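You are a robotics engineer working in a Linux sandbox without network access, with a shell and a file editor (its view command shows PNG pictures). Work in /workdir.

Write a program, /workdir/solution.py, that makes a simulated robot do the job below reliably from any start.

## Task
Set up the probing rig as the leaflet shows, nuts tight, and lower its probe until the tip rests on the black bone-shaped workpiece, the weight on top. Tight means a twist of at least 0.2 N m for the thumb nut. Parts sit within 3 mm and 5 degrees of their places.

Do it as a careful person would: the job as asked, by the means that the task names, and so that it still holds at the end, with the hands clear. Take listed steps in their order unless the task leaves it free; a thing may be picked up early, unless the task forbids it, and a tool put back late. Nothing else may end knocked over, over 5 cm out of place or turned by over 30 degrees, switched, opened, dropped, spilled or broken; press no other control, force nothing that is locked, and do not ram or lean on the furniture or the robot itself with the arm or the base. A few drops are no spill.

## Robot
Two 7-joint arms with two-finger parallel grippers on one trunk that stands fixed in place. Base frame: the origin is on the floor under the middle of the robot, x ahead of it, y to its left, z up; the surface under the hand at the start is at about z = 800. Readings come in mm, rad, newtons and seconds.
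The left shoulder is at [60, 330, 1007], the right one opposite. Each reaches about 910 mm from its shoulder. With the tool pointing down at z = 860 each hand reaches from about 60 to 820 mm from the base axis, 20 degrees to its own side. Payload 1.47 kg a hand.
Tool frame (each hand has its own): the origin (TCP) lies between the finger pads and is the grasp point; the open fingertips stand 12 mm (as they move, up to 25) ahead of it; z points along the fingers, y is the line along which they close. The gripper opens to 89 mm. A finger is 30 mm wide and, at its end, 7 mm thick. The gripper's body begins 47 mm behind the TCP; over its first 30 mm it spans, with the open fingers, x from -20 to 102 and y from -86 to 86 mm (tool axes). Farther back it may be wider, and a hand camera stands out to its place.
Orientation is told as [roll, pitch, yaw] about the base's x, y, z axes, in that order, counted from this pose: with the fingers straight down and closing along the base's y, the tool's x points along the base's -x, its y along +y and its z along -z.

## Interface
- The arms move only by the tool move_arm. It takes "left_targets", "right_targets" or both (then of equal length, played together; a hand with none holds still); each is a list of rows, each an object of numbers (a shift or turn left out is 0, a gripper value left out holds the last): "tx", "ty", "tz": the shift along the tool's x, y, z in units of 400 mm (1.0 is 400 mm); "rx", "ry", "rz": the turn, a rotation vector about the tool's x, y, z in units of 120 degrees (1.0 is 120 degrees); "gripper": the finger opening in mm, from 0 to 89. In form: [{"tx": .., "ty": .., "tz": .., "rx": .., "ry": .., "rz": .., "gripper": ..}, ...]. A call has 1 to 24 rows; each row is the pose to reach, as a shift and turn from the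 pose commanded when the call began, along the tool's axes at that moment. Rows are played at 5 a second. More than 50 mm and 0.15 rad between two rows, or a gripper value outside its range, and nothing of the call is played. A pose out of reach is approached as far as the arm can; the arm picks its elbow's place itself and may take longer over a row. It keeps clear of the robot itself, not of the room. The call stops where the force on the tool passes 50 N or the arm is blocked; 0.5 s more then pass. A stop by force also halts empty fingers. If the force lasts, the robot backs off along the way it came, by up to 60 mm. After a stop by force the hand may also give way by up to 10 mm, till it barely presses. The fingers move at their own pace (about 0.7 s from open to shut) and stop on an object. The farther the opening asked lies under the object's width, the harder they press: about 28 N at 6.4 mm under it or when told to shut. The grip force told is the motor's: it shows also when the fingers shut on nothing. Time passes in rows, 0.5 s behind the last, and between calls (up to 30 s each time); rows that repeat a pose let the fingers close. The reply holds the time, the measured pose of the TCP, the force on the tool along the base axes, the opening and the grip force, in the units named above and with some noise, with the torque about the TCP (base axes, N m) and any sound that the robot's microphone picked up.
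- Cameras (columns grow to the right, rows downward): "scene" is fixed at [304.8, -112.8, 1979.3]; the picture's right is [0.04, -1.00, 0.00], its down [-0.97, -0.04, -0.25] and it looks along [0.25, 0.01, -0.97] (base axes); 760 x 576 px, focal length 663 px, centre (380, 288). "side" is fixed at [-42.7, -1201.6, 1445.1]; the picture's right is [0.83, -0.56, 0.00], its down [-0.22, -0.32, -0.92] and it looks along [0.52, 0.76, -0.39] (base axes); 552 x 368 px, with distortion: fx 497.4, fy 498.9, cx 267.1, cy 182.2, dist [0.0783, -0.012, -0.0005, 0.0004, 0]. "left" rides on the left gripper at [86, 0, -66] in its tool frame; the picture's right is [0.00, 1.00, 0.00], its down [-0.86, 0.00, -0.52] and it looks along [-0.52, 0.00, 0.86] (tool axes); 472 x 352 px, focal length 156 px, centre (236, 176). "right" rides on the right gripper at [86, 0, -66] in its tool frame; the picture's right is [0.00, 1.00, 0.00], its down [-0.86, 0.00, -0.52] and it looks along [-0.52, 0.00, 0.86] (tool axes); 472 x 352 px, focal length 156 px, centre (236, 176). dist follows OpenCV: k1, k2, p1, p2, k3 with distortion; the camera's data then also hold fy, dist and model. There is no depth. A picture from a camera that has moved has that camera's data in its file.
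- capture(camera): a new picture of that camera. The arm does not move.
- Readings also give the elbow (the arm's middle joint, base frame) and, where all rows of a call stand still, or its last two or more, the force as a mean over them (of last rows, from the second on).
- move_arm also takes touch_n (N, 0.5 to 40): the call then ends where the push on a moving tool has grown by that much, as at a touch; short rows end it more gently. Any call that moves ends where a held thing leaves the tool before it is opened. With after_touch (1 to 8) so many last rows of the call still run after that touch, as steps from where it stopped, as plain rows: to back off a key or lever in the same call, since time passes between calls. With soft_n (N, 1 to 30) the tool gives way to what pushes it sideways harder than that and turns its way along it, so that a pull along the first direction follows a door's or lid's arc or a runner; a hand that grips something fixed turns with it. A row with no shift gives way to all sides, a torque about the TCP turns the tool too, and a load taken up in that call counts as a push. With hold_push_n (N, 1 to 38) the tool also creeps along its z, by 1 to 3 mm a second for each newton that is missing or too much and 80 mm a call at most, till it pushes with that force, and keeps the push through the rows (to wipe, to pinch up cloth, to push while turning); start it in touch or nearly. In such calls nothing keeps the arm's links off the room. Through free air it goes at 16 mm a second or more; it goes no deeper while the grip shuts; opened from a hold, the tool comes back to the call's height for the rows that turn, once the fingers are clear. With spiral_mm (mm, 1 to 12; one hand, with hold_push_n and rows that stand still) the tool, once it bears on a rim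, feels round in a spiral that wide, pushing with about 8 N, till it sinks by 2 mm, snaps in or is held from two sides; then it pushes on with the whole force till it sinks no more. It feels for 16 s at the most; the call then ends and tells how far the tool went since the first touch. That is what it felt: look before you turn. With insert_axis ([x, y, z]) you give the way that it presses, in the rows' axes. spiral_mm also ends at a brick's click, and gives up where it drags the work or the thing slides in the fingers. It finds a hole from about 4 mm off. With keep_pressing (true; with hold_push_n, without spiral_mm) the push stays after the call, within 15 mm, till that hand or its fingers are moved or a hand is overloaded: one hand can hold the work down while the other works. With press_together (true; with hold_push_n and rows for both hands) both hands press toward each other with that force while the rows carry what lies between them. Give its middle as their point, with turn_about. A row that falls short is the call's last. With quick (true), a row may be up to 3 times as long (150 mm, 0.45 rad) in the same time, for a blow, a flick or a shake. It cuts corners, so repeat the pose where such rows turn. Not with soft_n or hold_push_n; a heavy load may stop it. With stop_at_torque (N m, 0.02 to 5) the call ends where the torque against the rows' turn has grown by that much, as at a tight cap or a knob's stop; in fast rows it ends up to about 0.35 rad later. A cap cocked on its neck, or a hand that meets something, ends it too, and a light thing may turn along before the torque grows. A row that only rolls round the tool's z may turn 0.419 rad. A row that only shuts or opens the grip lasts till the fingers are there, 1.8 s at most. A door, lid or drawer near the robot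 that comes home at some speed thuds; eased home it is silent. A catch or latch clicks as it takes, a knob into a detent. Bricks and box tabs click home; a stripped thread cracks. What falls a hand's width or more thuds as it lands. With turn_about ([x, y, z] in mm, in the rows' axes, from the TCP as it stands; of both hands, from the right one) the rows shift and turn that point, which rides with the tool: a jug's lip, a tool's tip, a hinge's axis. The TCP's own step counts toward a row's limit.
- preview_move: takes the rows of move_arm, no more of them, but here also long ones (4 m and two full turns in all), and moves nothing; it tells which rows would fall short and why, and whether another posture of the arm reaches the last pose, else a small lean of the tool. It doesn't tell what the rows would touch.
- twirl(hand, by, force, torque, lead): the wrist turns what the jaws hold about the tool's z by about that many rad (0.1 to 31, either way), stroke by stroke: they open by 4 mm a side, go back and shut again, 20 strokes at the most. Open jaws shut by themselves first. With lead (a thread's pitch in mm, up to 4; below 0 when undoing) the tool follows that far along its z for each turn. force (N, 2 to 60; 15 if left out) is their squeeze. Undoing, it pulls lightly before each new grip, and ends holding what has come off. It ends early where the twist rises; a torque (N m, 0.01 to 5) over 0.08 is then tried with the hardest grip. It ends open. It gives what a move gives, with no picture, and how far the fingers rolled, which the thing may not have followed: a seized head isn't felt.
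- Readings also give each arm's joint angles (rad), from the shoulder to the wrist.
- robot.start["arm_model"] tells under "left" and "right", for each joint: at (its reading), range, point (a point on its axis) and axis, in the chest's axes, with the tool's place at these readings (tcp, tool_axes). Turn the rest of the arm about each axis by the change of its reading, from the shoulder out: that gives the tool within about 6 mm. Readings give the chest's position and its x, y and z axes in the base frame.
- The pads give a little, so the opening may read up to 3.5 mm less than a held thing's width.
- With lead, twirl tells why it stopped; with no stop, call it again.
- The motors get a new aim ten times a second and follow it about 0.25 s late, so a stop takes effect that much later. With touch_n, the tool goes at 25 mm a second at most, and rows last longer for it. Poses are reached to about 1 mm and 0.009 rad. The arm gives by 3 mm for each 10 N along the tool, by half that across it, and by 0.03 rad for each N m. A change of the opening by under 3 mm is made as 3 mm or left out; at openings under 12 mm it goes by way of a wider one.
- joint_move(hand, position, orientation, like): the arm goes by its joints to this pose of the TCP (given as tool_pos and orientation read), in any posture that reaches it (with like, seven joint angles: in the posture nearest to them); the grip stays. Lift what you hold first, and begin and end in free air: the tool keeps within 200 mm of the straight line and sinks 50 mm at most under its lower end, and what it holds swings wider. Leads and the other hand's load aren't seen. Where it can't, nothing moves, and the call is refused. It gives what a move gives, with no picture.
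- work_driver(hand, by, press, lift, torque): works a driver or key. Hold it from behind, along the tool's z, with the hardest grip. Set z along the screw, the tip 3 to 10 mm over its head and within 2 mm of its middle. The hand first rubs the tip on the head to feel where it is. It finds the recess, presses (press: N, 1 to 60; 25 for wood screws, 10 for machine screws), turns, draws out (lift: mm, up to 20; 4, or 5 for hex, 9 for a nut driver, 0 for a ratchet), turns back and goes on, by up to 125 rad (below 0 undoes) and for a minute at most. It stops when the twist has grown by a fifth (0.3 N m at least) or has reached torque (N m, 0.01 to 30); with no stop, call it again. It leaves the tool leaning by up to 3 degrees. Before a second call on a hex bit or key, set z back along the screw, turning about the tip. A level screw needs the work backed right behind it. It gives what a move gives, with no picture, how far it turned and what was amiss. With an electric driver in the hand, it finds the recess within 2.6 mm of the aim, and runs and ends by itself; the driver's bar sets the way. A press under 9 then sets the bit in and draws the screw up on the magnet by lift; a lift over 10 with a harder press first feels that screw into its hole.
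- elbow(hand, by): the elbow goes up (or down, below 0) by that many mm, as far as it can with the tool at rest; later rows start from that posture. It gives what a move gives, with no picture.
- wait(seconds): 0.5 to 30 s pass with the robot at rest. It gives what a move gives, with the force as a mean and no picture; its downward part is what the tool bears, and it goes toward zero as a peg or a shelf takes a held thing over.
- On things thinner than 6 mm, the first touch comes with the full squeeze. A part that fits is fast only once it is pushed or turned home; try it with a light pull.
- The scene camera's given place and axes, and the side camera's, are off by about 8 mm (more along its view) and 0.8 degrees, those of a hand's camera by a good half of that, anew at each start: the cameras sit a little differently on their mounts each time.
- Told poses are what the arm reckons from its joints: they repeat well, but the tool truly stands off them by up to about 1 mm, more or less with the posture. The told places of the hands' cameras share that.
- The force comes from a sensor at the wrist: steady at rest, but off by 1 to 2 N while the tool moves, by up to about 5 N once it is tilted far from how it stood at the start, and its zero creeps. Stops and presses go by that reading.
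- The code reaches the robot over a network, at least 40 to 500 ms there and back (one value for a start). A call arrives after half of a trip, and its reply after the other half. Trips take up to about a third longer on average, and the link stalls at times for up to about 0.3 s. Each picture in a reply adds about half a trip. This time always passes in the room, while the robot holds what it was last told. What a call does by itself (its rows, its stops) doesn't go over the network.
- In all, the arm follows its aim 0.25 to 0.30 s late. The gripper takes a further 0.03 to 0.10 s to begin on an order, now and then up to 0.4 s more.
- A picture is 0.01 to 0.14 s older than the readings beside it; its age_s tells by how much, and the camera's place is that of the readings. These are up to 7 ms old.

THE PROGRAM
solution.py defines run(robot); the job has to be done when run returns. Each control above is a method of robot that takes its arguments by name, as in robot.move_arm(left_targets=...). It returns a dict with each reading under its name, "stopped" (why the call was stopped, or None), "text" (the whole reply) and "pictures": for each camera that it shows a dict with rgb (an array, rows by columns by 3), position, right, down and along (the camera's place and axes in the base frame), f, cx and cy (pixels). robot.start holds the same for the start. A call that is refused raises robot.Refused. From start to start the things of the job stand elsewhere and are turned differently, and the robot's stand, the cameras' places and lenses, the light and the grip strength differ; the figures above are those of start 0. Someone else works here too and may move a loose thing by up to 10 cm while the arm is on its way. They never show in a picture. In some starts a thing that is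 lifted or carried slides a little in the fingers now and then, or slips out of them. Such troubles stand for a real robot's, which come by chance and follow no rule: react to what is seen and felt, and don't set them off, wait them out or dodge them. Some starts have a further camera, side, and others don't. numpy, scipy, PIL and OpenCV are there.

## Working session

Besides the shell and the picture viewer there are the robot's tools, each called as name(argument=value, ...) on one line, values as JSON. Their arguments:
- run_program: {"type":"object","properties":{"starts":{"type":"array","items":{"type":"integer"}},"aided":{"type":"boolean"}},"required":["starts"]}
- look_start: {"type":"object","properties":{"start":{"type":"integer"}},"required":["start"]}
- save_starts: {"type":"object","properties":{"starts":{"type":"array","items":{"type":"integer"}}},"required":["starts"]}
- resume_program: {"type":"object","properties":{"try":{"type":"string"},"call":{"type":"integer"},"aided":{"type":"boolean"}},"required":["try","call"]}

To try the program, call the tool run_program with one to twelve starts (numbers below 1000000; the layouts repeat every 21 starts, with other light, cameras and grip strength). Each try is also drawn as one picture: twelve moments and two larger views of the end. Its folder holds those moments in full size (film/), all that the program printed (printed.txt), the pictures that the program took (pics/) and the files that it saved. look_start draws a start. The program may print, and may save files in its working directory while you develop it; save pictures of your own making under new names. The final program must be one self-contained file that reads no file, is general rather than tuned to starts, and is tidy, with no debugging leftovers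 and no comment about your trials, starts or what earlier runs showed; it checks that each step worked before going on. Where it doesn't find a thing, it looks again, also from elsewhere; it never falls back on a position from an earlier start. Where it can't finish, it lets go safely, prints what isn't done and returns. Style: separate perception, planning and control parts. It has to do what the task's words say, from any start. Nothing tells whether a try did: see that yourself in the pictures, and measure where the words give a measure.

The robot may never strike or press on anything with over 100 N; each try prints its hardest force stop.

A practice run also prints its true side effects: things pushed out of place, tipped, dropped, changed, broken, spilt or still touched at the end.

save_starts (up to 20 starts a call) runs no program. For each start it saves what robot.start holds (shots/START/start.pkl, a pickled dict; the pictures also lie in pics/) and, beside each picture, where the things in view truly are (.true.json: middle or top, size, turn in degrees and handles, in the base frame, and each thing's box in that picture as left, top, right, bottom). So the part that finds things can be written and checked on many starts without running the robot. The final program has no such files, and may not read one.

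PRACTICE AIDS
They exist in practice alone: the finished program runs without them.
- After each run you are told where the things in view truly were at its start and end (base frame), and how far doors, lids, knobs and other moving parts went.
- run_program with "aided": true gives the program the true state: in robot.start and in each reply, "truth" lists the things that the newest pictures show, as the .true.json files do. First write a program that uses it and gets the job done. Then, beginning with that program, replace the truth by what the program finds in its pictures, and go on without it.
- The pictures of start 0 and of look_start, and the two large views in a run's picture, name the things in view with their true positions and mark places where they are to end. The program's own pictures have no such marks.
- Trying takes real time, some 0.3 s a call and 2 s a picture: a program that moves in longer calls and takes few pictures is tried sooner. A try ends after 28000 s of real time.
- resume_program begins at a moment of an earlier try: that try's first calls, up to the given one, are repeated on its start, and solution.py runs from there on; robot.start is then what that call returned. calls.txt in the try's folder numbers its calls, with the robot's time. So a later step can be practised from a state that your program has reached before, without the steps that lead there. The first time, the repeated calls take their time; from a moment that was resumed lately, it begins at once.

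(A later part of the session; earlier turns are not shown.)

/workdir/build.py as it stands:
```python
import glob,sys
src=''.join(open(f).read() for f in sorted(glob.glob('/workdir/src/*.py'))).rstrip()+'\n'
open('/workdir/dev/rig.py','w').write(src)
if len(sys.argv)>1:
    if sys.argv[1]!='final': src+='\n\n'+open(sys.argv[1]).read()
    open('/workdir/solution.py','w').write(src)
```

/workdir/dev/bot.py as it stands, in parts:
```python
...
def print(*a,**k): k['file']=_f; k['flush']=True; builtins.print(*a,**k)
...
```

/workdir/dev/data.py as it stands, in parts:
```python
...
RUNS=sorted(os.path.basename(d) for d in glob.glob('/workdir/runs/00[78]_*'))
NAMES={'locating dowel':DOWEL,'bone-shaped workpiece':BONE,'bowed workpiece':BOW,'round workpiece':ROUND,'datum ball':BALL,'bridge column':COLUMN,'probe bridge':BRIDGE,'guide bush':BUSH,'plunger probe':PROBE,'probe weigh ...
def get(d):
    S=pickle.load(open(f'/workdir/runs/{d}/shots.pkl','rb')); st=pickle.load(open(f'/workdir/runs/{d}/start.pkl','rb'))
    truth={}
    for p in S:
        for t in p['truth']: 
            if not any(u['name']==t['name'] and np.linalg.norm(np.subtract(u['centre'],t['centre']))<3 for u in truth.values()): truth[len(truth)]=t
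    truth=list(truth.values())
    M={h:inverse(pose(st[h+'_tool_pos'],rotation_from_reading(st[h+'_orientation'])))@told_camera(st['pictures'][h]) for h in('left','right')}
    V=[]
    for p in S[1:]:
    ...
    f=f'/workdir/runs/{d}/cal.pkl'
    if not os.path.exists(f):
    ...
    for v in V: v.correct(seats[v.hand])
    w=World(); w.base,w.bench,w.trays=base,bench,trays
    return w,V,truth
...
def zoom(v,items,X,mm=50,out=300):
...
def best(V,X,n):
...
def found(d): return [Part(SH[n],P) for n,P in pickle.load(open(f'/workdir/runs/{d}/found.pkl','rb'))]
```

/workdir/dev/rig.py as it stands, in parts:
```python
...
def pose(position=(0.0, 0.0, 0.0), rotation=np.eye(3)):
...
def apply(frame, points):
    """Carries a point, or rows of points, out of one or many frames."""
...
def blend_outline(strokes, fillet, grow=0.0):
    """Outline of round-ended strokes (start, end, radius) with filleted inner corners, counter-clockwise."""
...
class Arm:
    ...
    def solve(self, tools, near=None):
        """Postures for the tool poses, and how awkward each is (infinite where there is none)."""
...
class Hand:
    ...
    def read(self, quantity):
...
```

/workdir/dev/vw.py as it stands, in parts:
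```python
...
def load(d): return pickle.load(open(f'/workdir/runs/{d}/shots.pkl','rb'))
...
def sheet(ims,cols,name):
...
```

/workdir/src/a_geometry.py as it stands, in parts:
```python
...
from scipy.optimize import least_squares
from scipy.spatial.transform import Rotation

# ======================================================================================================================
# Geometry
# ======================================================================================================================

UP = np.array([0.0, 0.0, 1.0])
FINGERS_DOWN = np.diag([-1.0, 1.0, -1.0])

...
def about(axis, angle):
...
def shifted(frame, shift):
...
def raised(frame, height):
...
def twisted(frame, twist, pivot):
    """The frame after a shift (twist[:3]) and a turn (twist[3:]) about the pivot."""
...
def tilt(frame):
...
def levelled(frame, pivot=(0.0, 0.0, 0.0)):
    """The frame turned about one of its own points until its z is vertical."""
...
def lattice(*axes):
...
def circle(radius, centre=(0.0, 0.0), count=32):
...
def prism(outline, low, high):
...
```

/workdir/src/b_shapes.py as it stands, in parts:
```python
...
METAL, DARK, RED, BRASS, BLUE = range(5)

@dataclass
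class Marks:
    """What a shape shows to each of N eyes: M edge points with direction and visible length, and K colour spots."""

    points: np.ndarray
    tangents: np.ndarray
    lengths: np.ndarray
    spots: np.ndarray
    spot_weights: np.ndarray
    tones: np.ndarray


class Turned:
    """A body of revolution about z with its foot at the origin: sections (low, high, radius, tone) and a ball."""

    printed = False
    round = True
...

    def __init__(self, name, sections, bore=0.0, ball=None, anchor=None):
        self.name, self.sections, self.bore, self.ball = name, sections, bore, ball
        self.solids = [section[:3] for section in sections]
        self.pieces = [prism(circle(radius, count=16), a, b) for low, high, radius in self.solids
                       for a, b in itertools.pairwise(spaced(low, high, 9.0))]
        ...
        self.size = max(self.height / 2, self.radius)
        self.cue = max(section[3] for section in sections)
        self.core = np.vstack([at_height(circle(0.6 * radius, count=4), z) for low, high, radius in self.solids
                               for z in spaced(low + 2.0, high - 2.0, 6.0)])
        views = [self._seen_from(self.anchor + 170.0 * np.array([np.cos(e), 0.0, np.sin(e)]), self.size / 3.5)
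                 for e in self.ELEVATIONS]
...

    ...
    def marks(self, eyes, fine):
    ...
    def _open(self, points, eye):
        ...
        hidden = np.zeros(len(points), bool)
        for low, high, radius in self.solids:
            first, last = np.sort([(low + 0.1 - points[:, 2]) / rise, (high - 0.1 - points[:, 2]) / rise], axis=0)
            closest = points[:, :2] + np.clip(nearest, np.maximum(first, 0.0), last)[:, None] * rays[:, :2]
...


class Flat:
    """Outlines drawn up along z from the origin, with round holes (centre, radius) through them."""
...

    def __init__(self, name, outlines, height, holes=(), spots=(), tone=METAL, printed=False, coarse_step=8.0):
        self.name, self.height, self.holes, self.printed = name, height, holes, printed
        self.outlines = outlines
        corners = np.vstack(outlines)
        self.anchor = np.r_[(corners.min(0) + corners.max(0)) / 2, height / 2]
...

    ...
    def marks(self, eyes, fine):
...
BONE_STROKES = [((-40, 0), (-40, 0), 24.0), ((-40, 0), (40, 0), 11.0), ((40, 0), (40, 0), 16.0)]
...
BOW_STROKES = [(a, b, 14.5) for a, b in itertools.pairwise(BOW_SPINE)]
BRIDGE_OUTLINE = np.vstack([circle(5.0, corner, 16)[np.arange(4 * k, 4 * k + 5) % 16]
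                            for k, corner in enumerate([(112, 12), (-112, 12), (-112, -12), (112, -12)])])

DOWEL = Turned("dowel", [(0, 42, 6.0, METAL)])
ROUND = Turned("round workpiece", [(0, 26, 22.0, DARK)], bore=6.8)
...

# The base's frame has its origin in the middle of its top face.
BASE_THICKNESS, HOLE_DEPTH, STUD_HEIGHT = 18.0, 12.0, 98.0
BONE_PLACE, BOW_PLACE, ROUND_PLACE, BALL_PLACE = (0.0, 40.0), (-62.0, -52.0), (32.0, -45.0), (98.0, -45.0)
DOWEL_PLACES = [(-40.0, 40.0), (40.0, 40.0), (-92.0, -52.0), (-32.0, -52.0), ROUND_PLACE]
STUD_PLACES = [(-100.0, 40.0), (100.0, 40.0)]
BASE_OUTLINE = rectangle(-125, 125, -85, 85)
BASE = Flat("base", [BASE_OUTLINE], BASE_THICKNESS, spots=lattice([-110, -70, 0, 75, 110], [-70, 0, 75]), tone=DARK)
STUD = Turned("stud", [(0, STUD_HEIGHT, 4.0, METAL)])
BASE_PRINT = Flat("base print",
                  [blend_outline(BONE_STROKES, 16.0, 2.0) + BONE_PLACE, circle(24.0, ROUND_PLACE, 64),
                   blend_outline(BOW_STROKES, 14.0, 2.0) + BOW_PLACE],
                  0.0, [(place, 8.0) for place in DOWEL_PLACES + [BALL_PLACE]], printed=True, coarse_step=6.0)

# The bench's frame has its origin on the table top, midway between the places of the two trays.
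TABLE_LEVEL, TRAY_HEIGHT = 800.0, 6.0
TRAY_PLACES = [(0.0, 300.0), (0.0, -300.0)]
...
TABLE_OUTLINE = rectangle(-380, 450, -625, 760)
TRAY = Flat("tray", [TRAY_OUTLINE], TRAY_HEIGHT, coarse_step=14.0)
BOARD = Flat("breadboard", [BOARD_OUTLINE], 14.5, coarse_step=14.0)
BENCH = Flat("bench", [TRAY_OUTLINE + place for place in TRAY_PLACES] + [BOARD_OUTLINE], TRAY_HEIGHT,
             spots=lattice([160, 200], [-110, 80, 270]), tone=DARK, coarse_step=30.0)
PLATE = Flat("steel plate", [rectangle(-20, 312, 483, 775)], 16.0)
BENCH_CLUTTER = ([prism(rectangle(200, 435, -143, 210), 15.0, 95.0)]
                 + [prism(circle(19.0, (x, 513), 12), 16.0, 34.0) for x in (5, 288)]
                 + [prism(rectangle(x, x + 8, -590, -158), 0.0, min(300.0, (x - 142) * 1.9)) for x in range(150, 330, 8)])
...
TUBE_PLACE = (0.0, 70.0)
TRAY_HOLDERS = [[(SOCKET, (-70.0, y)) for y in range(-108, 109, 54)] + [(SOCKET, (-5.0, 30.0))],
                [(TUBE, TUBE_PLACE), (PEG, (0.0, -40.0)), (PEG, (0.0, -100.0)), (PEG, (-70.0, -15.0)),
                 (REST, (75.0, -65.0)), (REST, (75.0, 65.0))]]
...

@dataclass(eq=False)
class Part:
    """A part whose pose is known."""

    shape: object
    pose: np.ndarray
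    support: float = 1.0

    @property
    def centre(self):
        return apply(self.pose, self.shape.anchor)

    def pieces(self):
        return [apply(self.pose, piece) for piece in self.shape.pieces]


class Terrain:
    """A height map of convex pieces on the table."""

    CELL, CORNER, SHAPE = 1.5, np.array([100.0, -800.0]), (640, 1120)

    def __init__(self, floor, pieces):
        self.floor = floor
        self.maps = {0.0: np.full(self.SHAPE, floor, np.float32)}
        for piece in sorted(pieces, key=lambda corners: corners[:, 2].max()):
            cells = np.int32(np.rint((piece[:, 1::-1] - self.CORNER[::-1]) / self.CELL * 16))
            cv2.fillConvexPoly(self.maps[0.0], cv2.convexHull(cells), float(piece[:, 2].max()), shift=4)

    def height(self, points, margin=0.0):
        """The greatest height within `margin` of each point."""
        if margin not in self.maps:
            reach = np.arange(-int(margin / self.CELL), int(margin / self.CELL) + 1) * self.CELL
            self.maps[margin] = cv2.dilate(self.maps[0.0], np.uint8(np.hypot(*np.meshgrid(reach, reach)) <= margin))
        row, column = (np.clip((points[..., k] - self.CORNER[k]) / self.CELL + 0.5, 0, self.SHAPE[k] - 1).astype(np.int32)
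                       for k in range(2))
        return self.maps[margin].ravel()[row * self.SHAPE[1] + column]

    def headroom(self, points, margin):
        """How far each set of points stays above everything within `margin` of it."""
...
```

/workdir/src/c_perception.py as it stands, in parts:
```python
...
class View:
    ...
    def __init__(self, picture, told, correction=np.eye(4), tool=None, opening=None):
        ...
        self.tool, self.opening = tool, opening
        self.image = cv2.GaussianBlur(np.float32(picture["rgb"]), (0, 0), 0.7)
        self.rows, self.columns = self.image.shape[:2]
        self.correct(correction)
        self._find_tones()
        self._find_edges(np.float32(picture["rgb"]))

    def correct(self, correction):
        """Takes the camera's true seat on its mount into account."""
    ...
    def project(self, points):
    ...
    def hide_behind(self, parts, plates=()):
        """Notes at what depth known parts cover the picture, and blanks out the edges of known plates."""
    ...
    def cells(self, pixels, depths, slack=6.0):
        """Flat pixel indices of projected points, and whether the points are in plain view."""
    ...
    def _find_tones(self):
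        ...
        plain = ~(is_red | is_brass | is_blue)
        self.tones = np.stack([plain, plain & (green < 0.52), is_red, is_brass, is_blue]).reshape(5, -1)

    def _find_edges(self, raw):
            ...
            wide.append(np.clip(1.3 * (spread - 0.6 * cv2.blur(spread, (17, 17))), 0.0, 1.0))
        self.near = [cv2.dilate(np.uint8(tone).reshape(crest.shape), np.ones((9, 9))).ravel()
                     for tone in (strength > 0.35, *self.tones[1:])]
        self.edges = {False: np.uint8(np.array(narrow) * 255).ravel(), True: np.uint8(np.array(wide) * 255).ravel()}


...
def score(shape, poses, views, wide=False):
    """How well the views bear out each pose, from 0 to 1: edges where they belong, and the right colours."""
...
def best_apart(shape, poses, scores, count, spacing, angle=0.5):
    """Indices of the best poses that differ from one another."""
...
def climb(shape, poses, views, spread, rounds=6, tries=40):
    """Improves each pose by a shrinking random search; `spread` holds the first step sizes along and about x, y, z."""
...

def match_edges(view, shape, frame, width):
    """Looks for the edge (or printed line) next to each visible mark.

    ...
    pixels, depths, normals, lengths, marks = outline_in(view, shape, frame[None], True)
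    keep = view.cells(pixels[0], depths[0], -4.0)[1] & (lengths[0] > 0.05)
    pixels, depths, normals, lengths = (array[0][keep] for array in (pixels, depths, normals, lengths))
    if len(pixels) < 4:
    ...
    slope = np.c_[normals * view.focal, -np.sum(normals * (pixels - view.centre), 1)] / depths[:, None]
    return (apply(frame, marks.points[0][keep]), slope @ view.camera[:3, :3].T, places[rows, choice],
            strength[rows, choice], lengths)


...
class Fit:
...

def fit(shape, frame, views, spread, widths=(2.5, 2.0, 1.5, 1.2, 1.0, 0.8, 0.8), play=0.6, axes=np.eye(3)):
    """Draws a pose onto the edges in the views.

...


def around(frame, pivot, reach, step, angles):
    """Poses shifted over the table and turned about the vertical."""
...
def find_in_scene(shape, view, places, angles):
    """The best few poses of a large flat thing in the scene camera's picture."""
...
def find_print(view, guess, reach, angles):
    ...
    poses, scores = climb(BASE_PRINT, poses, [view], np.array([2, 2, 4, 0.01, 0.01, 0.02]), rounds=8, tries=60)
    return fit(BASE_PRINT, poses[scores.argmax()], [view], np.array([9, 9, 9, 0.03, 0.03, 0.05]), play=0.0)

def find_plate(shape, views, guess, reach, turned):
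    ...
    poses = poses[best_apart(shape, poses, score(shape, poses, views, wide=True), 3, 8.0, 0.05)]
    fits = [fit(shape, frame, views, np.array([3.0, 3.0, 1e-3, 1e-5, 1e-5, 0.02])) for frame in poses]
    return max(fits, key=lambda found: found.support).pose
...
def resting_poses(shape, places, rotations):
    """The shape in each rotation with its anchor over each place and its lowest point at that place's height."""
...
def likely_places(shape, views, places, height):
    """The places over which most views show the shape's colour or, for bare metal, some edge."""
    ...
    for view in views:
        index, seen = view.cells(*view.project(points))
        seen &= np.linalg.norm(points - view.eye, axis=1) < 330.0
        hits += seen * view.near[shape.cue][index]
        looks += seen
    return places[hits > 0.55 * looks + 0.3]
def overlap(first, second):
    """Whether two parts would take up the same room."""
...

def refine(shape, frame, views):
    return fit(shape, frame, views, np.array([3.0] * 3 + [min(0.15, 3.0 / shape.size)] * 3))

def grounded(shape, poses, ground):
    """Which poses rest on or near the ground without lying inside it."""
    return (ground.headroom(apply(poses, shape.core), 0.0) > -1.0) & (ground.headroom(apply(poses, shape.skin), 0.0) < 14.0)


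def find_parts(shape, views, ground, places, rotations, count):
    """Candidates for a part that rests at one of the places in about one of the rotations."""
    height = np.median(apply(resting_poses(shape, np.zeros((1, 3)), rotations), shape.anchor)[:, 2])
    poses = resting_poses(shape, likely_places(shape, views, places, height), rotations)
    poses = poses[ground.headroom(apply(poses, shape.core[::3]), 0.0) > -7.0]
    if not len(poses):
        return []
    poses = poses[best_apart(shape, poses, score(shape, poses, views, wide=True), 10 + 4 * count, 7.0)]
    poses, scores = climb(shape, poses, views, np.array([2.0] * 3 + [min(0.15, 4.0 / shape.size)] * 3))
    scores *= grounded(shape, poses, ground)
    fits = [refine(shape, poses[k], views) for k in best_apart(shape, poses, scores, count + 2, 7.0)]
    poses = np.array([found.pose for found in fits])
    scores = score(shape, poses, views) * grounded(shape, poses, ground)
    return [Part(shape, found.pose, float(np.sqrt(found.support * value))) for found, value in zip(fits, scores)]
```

```bash
cd /workdir && cp -r src /tmp/src_old && python3 - <<'EOF'
import re
p='src/b_shapes.py'; s=open(p).read()
s=s.replace('''class Turned:
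    """A body of revolution about z with its foot at the origin: sections (low, high, radius, tone) and a ball."""
''','''@dataclass
class Grip:
    """A line along a part's z on which the pads can close, across the part's y after a turn by `angle`."""

    place: tuple
    angle: float
    width: float
    low: float
    high: float
    most_lean: float
    price: float = 0.0


class Turned:
    """A body of revolution about z with its foot at the origin: sections (low, high, radius, tone) and a ball."""
''')
s=s.replace('''    def __init__(self, name, sections, bore=0.0, ball=None, anchor=None):
        self.name, self.sections, self.bore, self.ball = name, sections, bore, ball
        self.solids = [section[:3] for section in sections]
''','''    def __init__(self, name, sections, bore=0.0, ball=None, anchor=None, chamfer=0.0):
        self.name, self.bore, self.ball = name, bore, ball
        self.reversible = len(sections) == 1
        self.sections = [(low + chamfer, high - chamfer, radius - chamfer / 6, tone)
                         for low, high, radius, tone in sections]
        self.solids = [section[:3] for section in sections]
''')
s=s.replace('''        self.cue = max(section[3] for section in sections)
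''','''        self.cue = max(section[3] for section in sections)
        widest = [solid for solid in self.solids if solid[2] == self.radius]
        self.grips = [Grip((0.0, 0.0), 0.0, 2 * self.radius, widest[0][0], widest[-1][1], 1.75 if self.reversible else np.pi)]
''')
s=s.replace('''        for low, high, radius in self.solids:
            first, last = np.sort(''','''        for low, high, radius, *_ in self.sections + self.solids[len(self.sections):]:
            first, last = np.sort(''')
s=s.replace('''    def __init__(self, name, outlines, height, holes=(), spots=(), tone=METAL, printed=False, coarse_step=8.0):
        self.name, self.height, self.holes, self.printed = name, height, holes, printed
        self.outlines = outlines
''','''    def __init__(self, name, outlines, height, holes=(), spots=(), tone=METAL, grips=(), reversible=False,
                 printed=False, coarse_step=8.0):
        self.name, self.outlines, self.height, self.holes = name, outlines, height, holes
        self.grips, self.reversible, self.printed = grips, reversible, printed
''')
a=s.index('DOWEL = Turned('); b=s.index("# The base's frame")
s=s[:a]+'''BONE_GRIPS = [Grip((7.5, 0.0), 0.0, 22.0, 0.0, 26.0, 0.45)] + [
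    Grip((-40.0, 0.0), angle, 48.0, 0.0, 26.0, 0.55, 2.0) for angle in np.radians([-50, -25, 0, 25, 50])]
BOW_GRIPS = [Grip((0.0, 11.4), 0.0, 36.0, 0.0, 26.0, 0.1)] + [
    Grip((23.0 * side, 3.0), -0.5 * side, 33.0, 0.0, 26.0, 0.35, 3.0) for side in (-1, 1)]
BRIDGE_GRIPS = [Grip((x, 0.0), 0.0, 34.0, 0.0, 12.0, 0.3, abs(x) / 20) for x in (-20.0, 0.0, 20.0)]

DOWEL = Turned("dowel", [(0, 42, 6.0, METAL)], chamfer=1.5)
ROUND = Turned("round workpiece", [(0, 26, 22.0, DARK)], bore=7.5)
BALL = Turned("datum ball", [(0, 11, 6.0, METAL), (11, 25, 11.0, METAL), (25, 37, 3.5, METAL)], ball=(46, 10.0, METAL))
COLUMN = Turned("column", [(0, 72, 11.0, METAL)], bore=5.0)
NUT = Turned("thumb nut", [(0, 5.5, 7.0, BRASS), (5.5, 16, 13.5, BRASS)], bore=4.0)
BUSH = Turned("guide bush", [(0, 11, 8.0, RED), (11, 25, 14.0, RED)], bore=5.8)
PROBE = Turned("probe", [(10, 85, 5.0, METAL), (85, 101, 11.0, DARK), (101, 107, 21.0, METAL), (107, 127, 21.0, BLUE),
                         (127, 133, 21.0, METAL), (133, 147, 4.0, METAL)], ball=(3, 3.0, RED), anchor=117)
WEIGHT = Turned("weight", [(0, 14, 24.0, DARK)], bore=5.3)
BONE = Flat("bone-shaped workpiece", [blend_outline(BONE_STROKES, 16.0)], 26.0, [((-40, 0), 7.2), ((40, 0), 7.2)],
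            [(-56, 0), (-40, 16), (-40, -16), (-22, 0), (-8, 0), (8, 0), (24, 0), (40, 11), (40, -11)], DARK, BONE_GRIPS)
BOW = Flat("bowed workpiece", [blend_outline(BOW_STROKES, 14.0)], 26.0, [((-30, 0), 7.2), ((30, 0), 7.2)],
           [(-38, -7), (-18, 4), (-18, 18), (0, 8), (0, 22), (18, 4), (18, 18), (38, -7)], DARK, BOW_GRIPS)
BRIDGE = Flat("bridge", [BRIDGE_OUTLINE], 12.0, [((-100, 0), 5.0), ((0, 0), 8.5), ((100, 0), 5.0)],
              [(x, y) for x in (-75, -30, 30, 75) for y in (-9, 9)], METAL, BRIDGE_GRIPS, reversible=True,
              coarse_step=14.0)

'''+s[b:]
s=s.replace('''        if margin not in self.maps:
            reach = np.arange(-int(margin / self.CELL), int(margin / self.CELL) + 1) * self.CELL
            self.maps[margin] = cv2.dilate(self.maps[0.0], np.uint8(np.hypot(*np.meshgrid(reach, reach)) <= margin))
''','''        if margin not in self.maps:
            step = min(margin, 7.5)
            self.height(np.zeros((1, 3)), margin - step)
            reach = np.arange(-int(step / self.CELL), int(step / self.CELL) + 1) * self.CELL
            disc = np.uint8(np.hypot(*np.meshgrid(reach, reach)) <= step + 0.3)
            self.maps[margin] = cv2.dilate(self.maps[margin - step], disc)
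''')
open(p,'w').write(s)
EOF
python3 build.py && cd dev && python3 -c "
from rig import *
import time
t=time.time(); T=Terrain(800.,[apply(pose([500,0,800]),p) for p in BONE.pieces]); print(time.time()-t)
for m in (1.5,3.,4.5,6.,9.,13.5,19.5): t=time.time(); T.height(np.zeros((1,3)),m); print(m,time.time()-t)
print(PROBE.grips,BALL.grips,NUT.grips,PROBE.solids)
"; cat ../runs/008_start64/calls.txt | head -8; ls ../runs/008_start64
```

```text
0.0004870891571044922
1.5 0.0015909671783447266
3.0 0.0013365745544433594
4.5 0.002022266387939453
6.0 0.0027022361755371094
9.0 0.0037887096405029297
13.5 0.003812074661254883
19.5 0.007441997528076172
[Grip(place=(0.0, 0.0), angle=0.0, width=42.0, low=101, high=133, most_lean=3.141592653589793, price=0.0)] [Grip(place=(0.0, 0.0), angle=0.0, width=22.0, low=11, high=25, most_lean=3.141592653589793, price=0.0)] [Grip(place=(0.0, 0.0), angle=0.0, width=27.0, low=5.5, high=16, most_lean=3.141592653589793, price=0.0)] [(10, 85, 5.0), (85, 101, 11.0), (101, 107, 21.0), (107, 127, 21.0), (127, 133, 21.0), (133, 147, 4.0), (1.3499999999999999, 4.65, 2.7)]
1 3.0 s joint_move
2 6.1 s joint_move
3 6.2 s capture
4 10.0 s joint_move
5 11.1 s wait
6 11.2 s capture
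7 15.5 s joint_move
8 16.6 s wait
cal.pkl
calls.txt
film
film.png
found.pkl
log.txt
pics
printed.txt
shots.pkl
solution.py
start.pkl
```

```bash
cd /workdir && python3 - <<'EOF'
p='src/b_shapes.py'; s=open(p).read()
s=s.replace('''# The bench's frame has its origin''','''
@dataclass(eq=False)
class Step:
    """A part's place in the base's frame, how far it slides down into that place, how much of it is then out of sight,
    and the earlier parts that it goes onto."""

    shape: object
    place: tuple
    stroke: float
    sunk: float = 0.0
    mates: tuple = ()


def read_leaflet():
    """The base's two studs, and the steps of the leaflet in their order."""
    studs = tuple(Step(STUD, (*place, 0.0), 0.0) for place in STUD_PLACES)
    dowels = [Step(DOWEL, (*place, -HOLE_DEPTH), HOLE_DEPTH, HOLE_DEPTH) for place in DOWEL_PLACES]
    workpieces = [Step(shape, (*place, 0.0), DOWEL.height - HOLE_DEPTH, mates=tuple(mates)) for shape, place, mates
                  in ((ROUND, ROUND_PLACE, dowels[4:]), (BOW, BOW_PLACE, dowels[2:4]), (BONE, BONE_PLACE, dowels[:2]))]
    ball = Step(BALL, (*BALL_PLACE, -11.0), 11.0, 11.0)
    columns = [Step(COLUMN, stud.place, STUD_HEIGHT, mates=(stud,)) for stud in studs]
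    bridge = Step(BRIDGE, (*BONE_PLACE, 72.0), STUD_HEIGHT - 72.0, mates=studs)
    nuts = [Step(NUT, (*stud.place[:2], 84.0), STUD_HEIGHT - 84.0, mates=(stud,)) for stud in studs]
    bush = Step(BUSH, (*BONE_PLACE, 73.0), 11.0, 11.0, (bridge,))
    probe = Step(PROBE, (*BONE_PLACE, BONE.height), 98.0 - BONE.height, mates=(bush,))
    weight = Step(WEIGHT, (*BONE_PLACE, BONE.height + 133.0), 14.0, mates=(probe,))
    return studs, [*dowels, *workpieces, ball, *columns, bridge, *nuts, bush, probe, weight]


STUDS, STEPS = read_leaflet()
TRAY_PARTS = [(BONE, BOW, ROUND, BALL, DOWEL), (PROBE, BRIDGE, WEIGHT, BUSH, NUT, COLUMN)]

# The bench's frame has its origin''')
open(p,'w').write(s)

p='src/c_perception.py'; s=open(p).read()
s=s.replace('''        self.image = cv2.GaussianBlur(np.float32(picture["rgb"]), (0, 0), 0.7)
        self.rows, self.columns = self.image.shape[:2]
        self.correct(correction)
        self._find_tones()
        self._find_edges(np.float32(picture["rgb"]))
''','''        self.image = cv2.GaussianBlur(np.float32(picture["rgb"]), (0, 0), 0.7)
        self.rows, self.columns = self.image.shape[:2]
        self.correct(correction)
        self._find_tones()
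        self._find_edges(np.float32(picture["rgb"]))
''')
s=s.replace('''        self.tones = np.stack([plain, plain & (green < 0.52), is_red, is_brass, is_blue]).reshape(5, -1)
''','''        self.tones = np.stack([plain & (green > 0.14), plain & (green < 0.52), is_red, is_brass, is_blue]).reshape(5, -1)
''')
s=s.replace('''        self.near = [cv2.dilate(np.uint8(tone).reshape(crest.shape), np.ones((9, 9))).ravel()
                     for tone in (strength > 0.35, *self.tones[1:])]
''','''        self.distances = [cv2.distanceTransform(np.uint8(~cue).reshape(crest.shape), cv2.DIST_L1, 3, dstType=cv2.CV_8U).ravel()
                          for cue in (strength > 0.35, *self.tones[1:])]
''')
s=s.replace('''        index, seen = view.cells(*view.project(points))
        seen &= np.linalg.norm(points - view.eye, axis=1) < 330.0
        hits += seen * view.near[shape.cue][index]
''','''        pixels, depths = view.project(points)
        index, seen = view.cells(pixels, depths)
        seen &= np.linalg.norm(points - view.eye, axis=1) < 330.0
        bare = shape.radius * view.focal / np.maximum(depths, 20.0) if shape.cue == METAL else 0.0
        hits += seen * (view.distances[shape.cue][index] <= np.maximum(6.0, 1.3 * bare + 1.0))
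''')
s=s.replace('''def match_edges(view, shape, frame, width):''','''def match_edges(view, shape, frame, width, floor):''')
s=s.replace('''    keep = view.cells(pixels[0], depths[0], -4.0)[1] & (lengths[0] > 0.05)
''','''    points = apply(frame, marks.points[0])
    keep = view.cells(pixels[0], depths[0], -4.0)[1] & (lengths[0] > 0.05) & (points[:, 2] > floor)
''')
s=s.replace('''    return (apply(frame, marks.points[0][keep]), slope @ view.camera[:3, :3].T, places[rows, choice],
            strength[rows, choice], lengths)
''','''    return points[keep], slope @ view.camera[:3, :3].T, places[rows, choice], strength[rows, choice], lengths
''')
a=s.index('def fit(shape'); b=s.index('def around(')
s=s[:a]+'''def fit(shape, frame, views, spread, widths=(2.5, 2.0, 1.5, 1.2, 1.0, 0.8, 0.8), play=0.6, axes=np.eye(3),
        floor=0.0, extras=()):
    """Draws a pose onto the edges in the views.

    `spread` is how far the pose may be off along and about `axes`, and `play` how far each camera may be off. Edges
    below `floor` are left out; `extras` are parts that are fixed in the same frame."""
    start = frame
    pivot = apply(frame, shape.anchor)
    basis = np.kron(np.eye(2), axes) * spread
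    state = np.zeros(6 + 3 * len(views))
    support = seen = 0.0
    for width in widths:
        matrix, vector = np.eye(len(state)), -state.copy()
        support = seen = 0.0
        for (k, view), member in itertools.product(enumerate(views), [Part(shape, np.eye(4)), *extras]):
            own = np.r_[0:6, 6 + 3 * k:9 + 3 * k]
            matched = match_edges(view, member.shape, shifted(frame, play * state[own[6:]]) @ member.pose, width, floor)
            if matched is None:
                continue
            points, slopes, offsets, strengths, lengths = matched
            jacobian = np.c_[np.c_[slopes, np.cross(points - pivot, slopes)] @ basis, play * slopes]
            weights = strengths * np.minimum(lengths, 4.0) / (1 + (offsets / (0.7 * width)) ** 2) ** 2
            matrix[np.ix_(own, own)] += jacobian.T @ (jacobian * weights[:, None])
            vector[own] += jacobian.T @ (weights * offsets)
            support += np.sum(lengths * strengths * np.exp(-0.5 * (offsets / 0.8) ** 2))
            seen += lengths.sum()
        state += 1.25 * np.linalg.solve(matrix, vector) if width > widths[-1] else np.linalg.solve(matrix, vector)
        frame = twisted(start, basis @ state[:6], pivot)
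    covariance = basis @ np.linalg.inv(matrix)[:6, :6] @ basis.T
    return Fit(frame, support / (seen + 30.0), seen, np.linalg.inv(covariance + 1e-10 * np.eye(6)))


def leeway(across, up=1e-3, tilted=1e-5, turned=1e-5):
    """A spread for `fit`."""
    return np.array([across, across, up, tilted, tilted, turned])


'''+s[b:]
s=s.replace("np.array([9, 9, 9, 0.03, 0.03, 0.05])","leeway(9.0, 9.0, 0.03, 0.05)").replace("np.array([3.0, 3.0, 1e-3, 1e-5, 1e-5, 0.02])","leeway(3.0, turned=0.02)")
a=s.index('def refine(shape')
s=s[:a]+'''def grounded(shape, poses, ground):
    """Which poses rest on or near the ground without lying inside it."""
    return (ground.headroom(apply(poses, shape.core), 0.0) > -1.0) & (ground.headroom(apply(poses, shape.skin), 0.0) < 14.0)


def settled(shape, frame, ground):
    """The pose set down on the level surface that it all but rests on, or the pose as it is."""
    if tilt(frame) < (0.09 if shape.size < 30.0 else 0.035):
        frame = levelled(frame, shape.anchor)
    skin = apply(frame, shape.skin)
    drop = np.min(skin[:, 2] - ground.height(skin))
    return raised(frame, -drop) if abs(drop) < 2.5 else frame


def slide_along(shape, frame, views):
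    """The best of the poses along the shape's long axis."""
    poses = frame @ pose(np.outer(np.arange(-12.0, 12.1, 1.5), UP if shape.round else [1.0, 0.0, 0.0]))
    return poses[np.argmax(score(shape, poses, views))]


def refine(shape, frame, views):
    wobble = min(0.15, 3.0 / shape.size)
    return fit(shape, frame, views, leeway(3.0, 3.0, wobble, wobble))


def attitudes(shape):
    """Sets of rotations in which a part may be found, the likeliest set first."""
    def all_round(count, lean_axis, leans):
        count //= 1 + (shape.reversible and leans[0] != 1.0)
        span = np.pi if shape.reversible and leans[0] != 1.0 else 2 * np.pi
        return np.vstack([about("z", np.arange(count) * span / count) @ about(lean_axis, lean) for lean in leans])

    if not shape.round:
        return [all_round(120 if shape is BRIDGE else 48, "x", leans) for leans in ([0.0], [-0.6, 0.6], [-1.57, 1.57])]
    lying = all_round(60 if shape is PROBE else 36 if shape is COLUMN else 24, "y", [np.pi / 2])
    if shape is PROBE:
        return [np.eye(3)[None], lying]
    return [np.eye(3)[None], lying, all_round(16, "y", [1.0])] + [about("x", [np.pi])] * (shape in (BUSH, NUT))


def find_candidates(shape, views, ground, places, rotations, count):
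    """Candidates for a part that rests at one of the places in about one of the rotations."""
    height = np.median(apply(resting_poses(shape, np.zeros((1, 3)), rotations), shape.anchor)[:, 2])
    poses = resting_poses(shape, likely_places(shape, views, places, height), rotations)
    poses = poses[ground.headroom(apply(poses, shape.core[::3]), 0.0) > -7.0]
    if not len(poses):
        return []
    poses = poses[best_apart(shape, poses, score(shape, poses, views, wide=True), 10 + 4 * count, 7.0)]
    poses, scores = climb(shape, poses, views, np.array([2.0] * 3 + [min(0.15, 4.0 / shape.size)] * 3))
    scores *= grounded(shape, poses, ground)
    fits = [refine(shape, slide_along(shape, poses[k], views), views)
            for k in best_apart(shape, poses, scores, count + 2, 7.0)]
    poses = np.array([found.pose for found in fits])
    scores = score(shape, poses, views) * grounded(shape, poses, ground)
    return [Part(shape, found.pose, float(np.sqrt(found.support * value))) for found, value in zip(fits, scores)]


class World:
    """What is known of the bench, the base and the parts."""

    SURE, LIKELY = 0.52, 0.36

    def __init__(self, scene):
        """Starts from the scene camera's picture, which shows the bench and the base roughly."""
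        places = lattice(np.arange(450.0, 850.0, 6.0), np.arange(-250.0, 250.0, 6.0), [TABLE_LEVEL])
        self.bench = self._best(find_in_scene(BENCH, scene, places, np.radians(np.arange(-9.0, 9.1, 1.5))), "bench")
        self.bench[2, 3] = TABLE_LEVEL
        places = apply(self.bench, lattice(np.arange(-280.0, 60.0, 6.0), np.arange(-200.0, 200.0, 6.0), [0.0]))
        self.base = self._best(find_in_scene(BASE, scene, places, np.radians(np.arange(0.0, 180.0, 3.0))), "base")
        self.base[2, 3] = TABLE_LEVEL + BASE_THICKNESS
        self.trays = [self.bench @ pose([*place, 0.0]) for place in TRAY_PLACES]
        self.loose = []
        self.mounted = {stud: pose(stud.place) for stud in STUDS}
        self.unexplored = [apply(self.bench, prism(TABLE_OUTLINE, 0.0, 85.0)),
                           apply(self.base, prism(BASE_OUTLINE, 0.0, STUD_HEIGHT)),
                           apply(self.trays[1], prism(circle(55.0, TUBE_PLACE), 0.0, TRAY_HEIGHT + PROBE.height))]

    @staticmethod
    def _best(poses, name):
        if not poses:
            raise Setback(f"the {name} was not found")
        return poses[0]

    def plates(self):
        return [Part(BOARD, self.bench), Part(PLATE, self.bench), Part(BASE, raised(self.base, -BASE_THICKNESS)),
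                *(Part(TRAY, tray) for tray in self.trays)]

    def holders(self):
        return [Part(shape, tray @ pose([*place, TRAY_HEIGHT])) for tray, holders in zip(self.trays, TRAY_HOLDERS)
                for shape, place in holders]

    def things(self, without=None):
        """All that stands on the plates and the table, but for one loose part or one step's part."""
        return (self.holders() + [part for part in self.loose if part is not without]
                + [Part(step.shape, self.base @ local) for step, local in self.mounted.items() if step is not without])

    def ground(self):
        return Terrain(TABLE_LEVEL, [piece for plate in self.plates() for piece in plate.pieces()])

    def terrain(self, without=None):
        return Terrain(TABLE_LEVEL, [piece for part in self.plates() + self.things(without) for piece in part.pieces()]
                       + [apply(self.bench, piece) for piece in BENCH_CLUTTER] + self.unexplored)

    def mask(self, views, without=None, load=None):
        """Prepares views for looking at one thing: the others hide what is behind them, and their edges do not count."""
        plates = [] if without is BASE else self.plates() + [Part(BASE_PRINT, self.base)]
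        things = self.things(without)
        for view in views:
            view.hide_behind(things + ([Part(load.shape, view.tool @ load.pose)] if load else []), plates)

    def lacking(self, shape):
        """How many parts of this shape are neither mounted nor known to lie about."""
        return (sum(step.shape is shape and step not in self.mounted for step in STEPS)
                - sum(part.shape is shape for part in self.loose))

    def search(self, shape, views, points, least=LIKELY):
        """Looks for the lacking parts of one shape over these points of the table, and notes those found."""
        ground = self.ground()
        places = np.c_[points[:, :2], ground.height(points, 4.5)]
        candidates = []
        for rotations in attitudes(shape):
            if self.lacking(shape):
                self.mask(views)
                candidates += find_candidates(shape, views, ground, places, rotations, self.lacking(shape))
                self._accept(candidates, self.SURE, ground)
        self._accept(candidates, least, ground)

    def _accept(self, candidates, least, ground):
        for part in sorted(candidates, key=lambda candidate: -candidate.support):
            if (part.support >= least and self.lacking(part.shape)
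                    and not any(overlap(part, other) for other in self.loose + self.things()[len(self.holders()):])):
                self.loose.append(Part(part.shape, settled(part.shape, part.pose, ground), part.support))
'''
open(p,'w').write(s)

p='src/a_geometry.py'; s=open(p).read()
s=s.replace('''from scipy.spatial.transform import Rotation

''','''from scipy.spatial.transform import Rotation


class Setback(Exception):
    """A step did not work out; the job looks again and makes a new try."""


''')
open(p,'w').write(s)
EOF
cat > /workdir/src/f_job.py <<'EOF'
EOF
python3 - <<'EOF'
p='/workdir/dev/data.py'; s=open(p).read()
s=s.replace("w=World(); w.base,w.bench,w.trays=base,bench,trays","w=World.__new__(World); w.base,w.bench,w.trays=base,bench,trays; w.loose=[]; w.unexplored=[]; w.mounted={s:pose(s.place) for s in STUDS}; w.start=st")
open(p,'w').write(s)
EOF
cat > dev/t5.py <<'EOF'
from data import *
import sys
for d in [r for r in RUNS if r[-2:] in sys.argv[1:]]:
    w,V,truth=get(d); print('==',d,end=' ')
    for side,shapes in enumerate(TRAY_PARTS):
        VV=[v for v in V if v.hand==('left','right')[side]]
        xy=apply(w.bench,lattice(np.arange(-200,170,4.),np.arange(60,560,4.)*(1,-1)[side],[0.]))
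        xy=xy[w.ground().height(xy)<810]
        for shape in shapes:
            t=time.time(); w.search(shape,VV,xy); out=[]; bad=w.lacking(shape)
            P=[p for p in w.loose if p.shape is shape]; worst=0
            for p in P:
                T=[np.array(t_['centre']) for t_ in truth if NAMES.get(t_['name']) is shape]
                c0=apply(p.pose,[0,0,shape.height/2]) if shape.round else p.centre
                e=min([c0-x for x in T],key=np.linalg.norm) if T else 0*c0
                bad|=np.linalg.norm(e)>2.5; worst=max(worst,np.linalg.norm(e))
                out.append(f"{p.support:.2f} {e.round(1) if np.linalg.norm(e)<30 else c0.round()} t{np.degrees(tilt(p.pose)):.0f}")
            print(shape.name[:4],f'{time.time()-t:.0f}s {min([p.support for p in P]+[1]):.2f} e{worst:.1f}',('\n   BAD '+' | '.join(out)+'\n') if bad else '',end='; ',flush=True)
    pickle.dump([(p.shape.name,p.pose) for p in w.loose],open(f'../runs/{d}/found.pkl','wb')); print()
EOF
python3 build.py && cd dev && export OMP_NUM_THREADS=1 && (python3 t5.py 42 49 64 66 67 68 69 > o1.txt 2>&1 & python3 t5.py 71 73 77 78 79 81 83 > o2.txt 2>&1; wait; cat o1.txt o2.txt)
```

```text
== 007_start42 bone 2s 0.72 e0.6 ; bowe 1s 0.70 e0.5 ; roun 0s 0.71 e0.6 ; datu 1s 0.63 e0.2 ; dowe 1s 0.62 e0.8 ; prob 1s 0.53 e0.6 ; brid 3s 0.74 e0.4 ; weig 0s 0.58 e1.0 ; guid 1s 0.65 e0.8 ; thum 1s 0.57 e0.0 ; colu 1s 0.61 e0.6 ; 
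== 007_start49 bone 2s 0.70 e1.4 ; bowe 2s 0.69 e1.3 ; roun 0s 0.71 e0.9 ; datu 9s 0.49 e1.0 ; dowe 1s 0.54 e1.1 ; prob 2s 0.49 e1.8 ; brid 3s 0.75 e0.9 ; weig 0s 0.65 e0.7 ; guid 0s 0.69 e0.7 ; thum 1s 0.61 e0.0 ; colu 1s 0.61 e0.3 ; 
== 008_start64 bone 2s 0.65 e1.4 ; bowe 1s 0.66 e1.1 ; roun 0s 0.67 e1.1 ; datu 7s 0.48 e0.8 ; dowe 2s 0.51 e1.1 ; prob 2s 0.48 e0.2 ; brid 2s 0.70 e1.0 ; weig 0s 0.63 e0.6 ; guid 0s 0.61 e0.8 ; thum 2s 0.45 e0.0 ; colu 5s 0.49 e1.5 ; 
== 008_start66 bone 2s 0.74 e0.8 ; bowe 2s 0.74 e0.9 ; roun 0s 0.70 e1.2 ; datu 1s 0.61 e1.3 ; dowe 1s 0.58 e1.3 ; prob 2s 1.00 e0.0 
   BAD 
; brid 2s 0.74 e0.3 ; weig 0s 0.62 e1.1 ; guid 0s 0.64 e0.6 ; thum 2s 0.49 e0.0 ; colu 1s 0.52 e0.8 ; 
== 008_start67 bone 2s 0.68 e0.9 ; bowe 2s 0.68 e0.8 ; roun 0s 0.69 e1.0 ; datu 1s 0.53 e0.4 ; dowe 1s 0.54 e1.1 ; prob 1s 0.46 e1.0 ; brid 3s 0.77 e0.3 ; weig 0s 0.70 e0.9 ; guid 0s 0.68 e1.0 ; thum 1s 0.56 e0.0 ; colu 6s 0.42 e179.5 
   BAD 0.57 [ 0.2 -0.2 -0. ] t90 | 0.42 [ 713. -422.  813.] t93
; 
== 008_start68 bone 3s 0.71 e0.6 ; bowe 2s 0.69 e1.1 ; roun 0s 0.72 e1.1 ; datu 8s 0.46 e1.5 ; dowe 3s 0.52 e1.3 ; prob 2s 0.46 e1.6 ; brid 3s 0.76 e0.6 ; weig 0s 0.65 e1.0 ; guid 0s 0.69 e0.9 ; thum 1s 0.63 e0.0 ; colu 3s 0.58 e1.1 ; 
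== 008_start69 bone 2s 0.70 e1.2 ; bowe 2s 0.67 e0.6 ; roun 0s 0.62 e1.0 ; datu 8s 0.47 e0.6 ; dowe 3s 0.51 e1.9 ; prob 1s 0.46 e0.9 ; brid 3s 0.72 e0.4 ; weig 0s 0.62 e1.2 ; guid 1s 0.54 e0.9 ; thum 1s 0.54 e0.0 ; colu 3s 0.53 e0.7 ; 
== 008_start71 bone 2s 0.73 e1.1 ; bowe 2s 0.71 e0.7 ; roun 0s 0.74 e0.5 ; datu 1s 0.60 e0.5 ; dowe 2s 0.53 e1.3 ; prob 2s 0.52 e2.2 ; brid 3s 0.75 e1.3 ; weig 0s 0.72 e1.6 ; guid 0s 0.67 e1.5 ; thum 1s 0.66 e0.0 ; colu 3s 0.59 e1.2 ; 
== 008_start73 bone 3s 0.73 e0.9 ; bowe 2s 0.71 e0.6 ; roun 1s 0.73 e0.6 ; datu 1s 0.59 e0.6 ; dowe 2s 0.56 e0.9 ; prob 2s 0.49 e1.0 ; brid 3s 0.80 e0.9 ; weig 0s 0.74 e0.2 ; guid 1s 0.72 e0.6 ; thum 1s 0.67 e0.0 ; colu 3s 0.59 e0.6 ; 
== 008_start77 bone 2s 0.65 e0.3 ; bowe 2s 0.66 e0.6 ; roun 0s 0.71 e0.0 ; datu 7s 0.52 e1.0 ; dowe 2s 0.48 e1.2 ; prob 1s 0.46 e0.8 ; brid 3s 0.76 e0.8 ; weig 0s 0.72 e0.2 ; guid 0s 0.66 e0.9 ; thum 0s 0.54 e0.0 ; colu 3s 0.56 e0.7 ; 
== 008_start78 bone 2s 0.73 e0.7 ; bowe 2s 0.71 e0.4 ; roun 0s 0.73 e0.4 ; datu 9s 0.51 e0.4 ; dowe 1s 0.55 e0.2 ; prob 2s 0.48 e1.3 ; brid 3s 0.78 e0.8 ; weig 0s 0.70 e0.5 ; guid 1s 0.57 e1.0 ; thum 1s 0.68 e0.0 ; colu 1s 0.63 e0.7 ; 
== 008_start79 bone 2s 0.70 e0.6 ; bowe 2s 0.71 e0.1 ; roun 1s 0.72 e0.1 ; datu 1s 0.59 e0.2 ; dowe 1s 0.56 e0.6 ; prob 2s 0.49 e0.8 ; brid 3s 0.80 e0.8 ; weig 0s 0.71 e1.1 ; guid 1s 0.60 e0.8 ; thum 1s 0.55 e0.0 ; colu 1s 0.62 e0.5 ; 
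== 008_start81 bone 3s 0.70 e1.3 ; bowe 2s 0.69 e1.3 ; roun 0s 0.70 e1.0 ; datu 1s 0.56 e0.7 ; dowe 1s 0.56 e0.9 ; prob 1s 0.52 e1.3 ; brid 4s 0.76 e1.5 ; weig 0s 0.72 e0.9 ; guid 1s 0.59 e0.1 ; thum 1s 0.61 e0.0 ; colu 1s 0.63 e1.1 ; 
== 008_start83 bone 3s 0.71 e0.3 ; bowe 2s 0.73 e0.1 ; roun 0s 0.78 e0.2 ; datu 1s 0.59 e0.4 ; dowe 1s 0.53 e3.0 
   BAD 0.77 [-0.2  0.   0. ] t0 | 0.70 [ 0. -0.  0.] t0 | 0.66 [-0.2 -0.3  0. ] t0 | 0.66 [ 0.1 -0.1  0. ] t0 | 0.53 [-1.5  0.8 -2.5] t88
; prob 2s 0.50 e0.8 ; brid 6s 0.64 e0.5 ; weig 0s 0.61 e1.6 ; guid 0s 0.65 e0.9 ; thum 1s 0.60 e0.0 ; colu 1s 0.64 e0.3 ; 
```

```bash
cd /workdir/dev && cat > t6.py <<'EOF'
from data import *
from vw import sheet
ims=[]
for d,shape,P in (('008_start66',PROBE,pose([609,-216,806.])),('008_start67',COLUMN,None),('008_start83',DOWEL,None)):
    w,V,truth=get(d); w.loose=[p for p in found(d) if p.shape is not shape]
    VV=[v for v in V if v.hand==('left' if shape is DOWEL else 'right')]; w.mask(VV)
    T=[t for t in truth if NAMES.get(t['name']) is shape and (t['tilt']>45 or shape is PROBE)]; print(T)
    if shape is COLUMN: T=[t for t in T if abs(t['centre'][1]+251)<5]
    c=np.array(T[0]['centre'],float)
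    if P is None:
        ps=resting_poses(shape,np.array([[c[0],c[1],c[2]-shape.radius]]),attitudes(shape)[1]); s=score(shape,ps,VV,wide=True); P=ps[s.argmax()]; print(s.round(2))
    f=refine(shape,P,VV); print(f.support,score(shape,f.pose[None],VV),f.pose[:3,3],grounded(shape,f.pose[None],w.ground()), likely_places(shape,VV,np.array([[c[0],c[1],806]]),117 if shape is PROBE else shape.radius))
    for v in best(VV,c,4): ims.append(zoom(v,[(shape,f.pose)],c,70 if shape is not DOWEL else 40))
sheet(ims,4,'a.png')
EOF
python3 t6.py
```

```text
[{'name': 'plunger probe', 'centre': [609.0, -216.0, 879.0], 'size': [42.0, 42.0, 147.0], 'yaw': -90.0, 'tilt': 1, 'foot_top_z': [805.0, 953.0]}]
0.4831657864854068 [0.47] [ 609.11 -214.45  805.44] [ True] []
[{'name': 'bridge column', 'centre': [539.0, -251.0, 817.0], 'size': [22.0, 22.0, 72.0], 'yaw': -144.0, 'tilt': 90, 'foot_top_z': [802.0, 832.0]}, {'name': 'bridge column', 'centre': [541.0, -369.0, 811.0], 'size': [22.0, 22.0, 72.0], 'yaw': -5.0, 'tilt': 90, 'foot_top_z': [796.0, 827.0]}]
[0.03 0.04 0.05 0.05 0.05 0.05 0.04 0.04 0.05 0.06 0.1  0.2  0.3  0.3  0.19 0.15 0.08 0.05]
0.48250724930651784 [0.41] [ 560.1  -280.19  815.42] [ True] [[ 539. -251.  806.]]
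[{'name': 'locating dowel', 'centre': [617.0, 477.0, 806.0], 'size': [12.0, 12.0, 42.0], 'yaw': -1.0, 'tilt': 90, 'foot_top_z': [798.0, 814.0]}]
[0.02 0.01 0.03 0.05 0.21 0.26 0.44 0.29 0.14 0.06 0.03 0.02]
0.5500167540433316 [0.5] [616.32 456.59 803.56] [ True] [[617. 477. 806.]]
```

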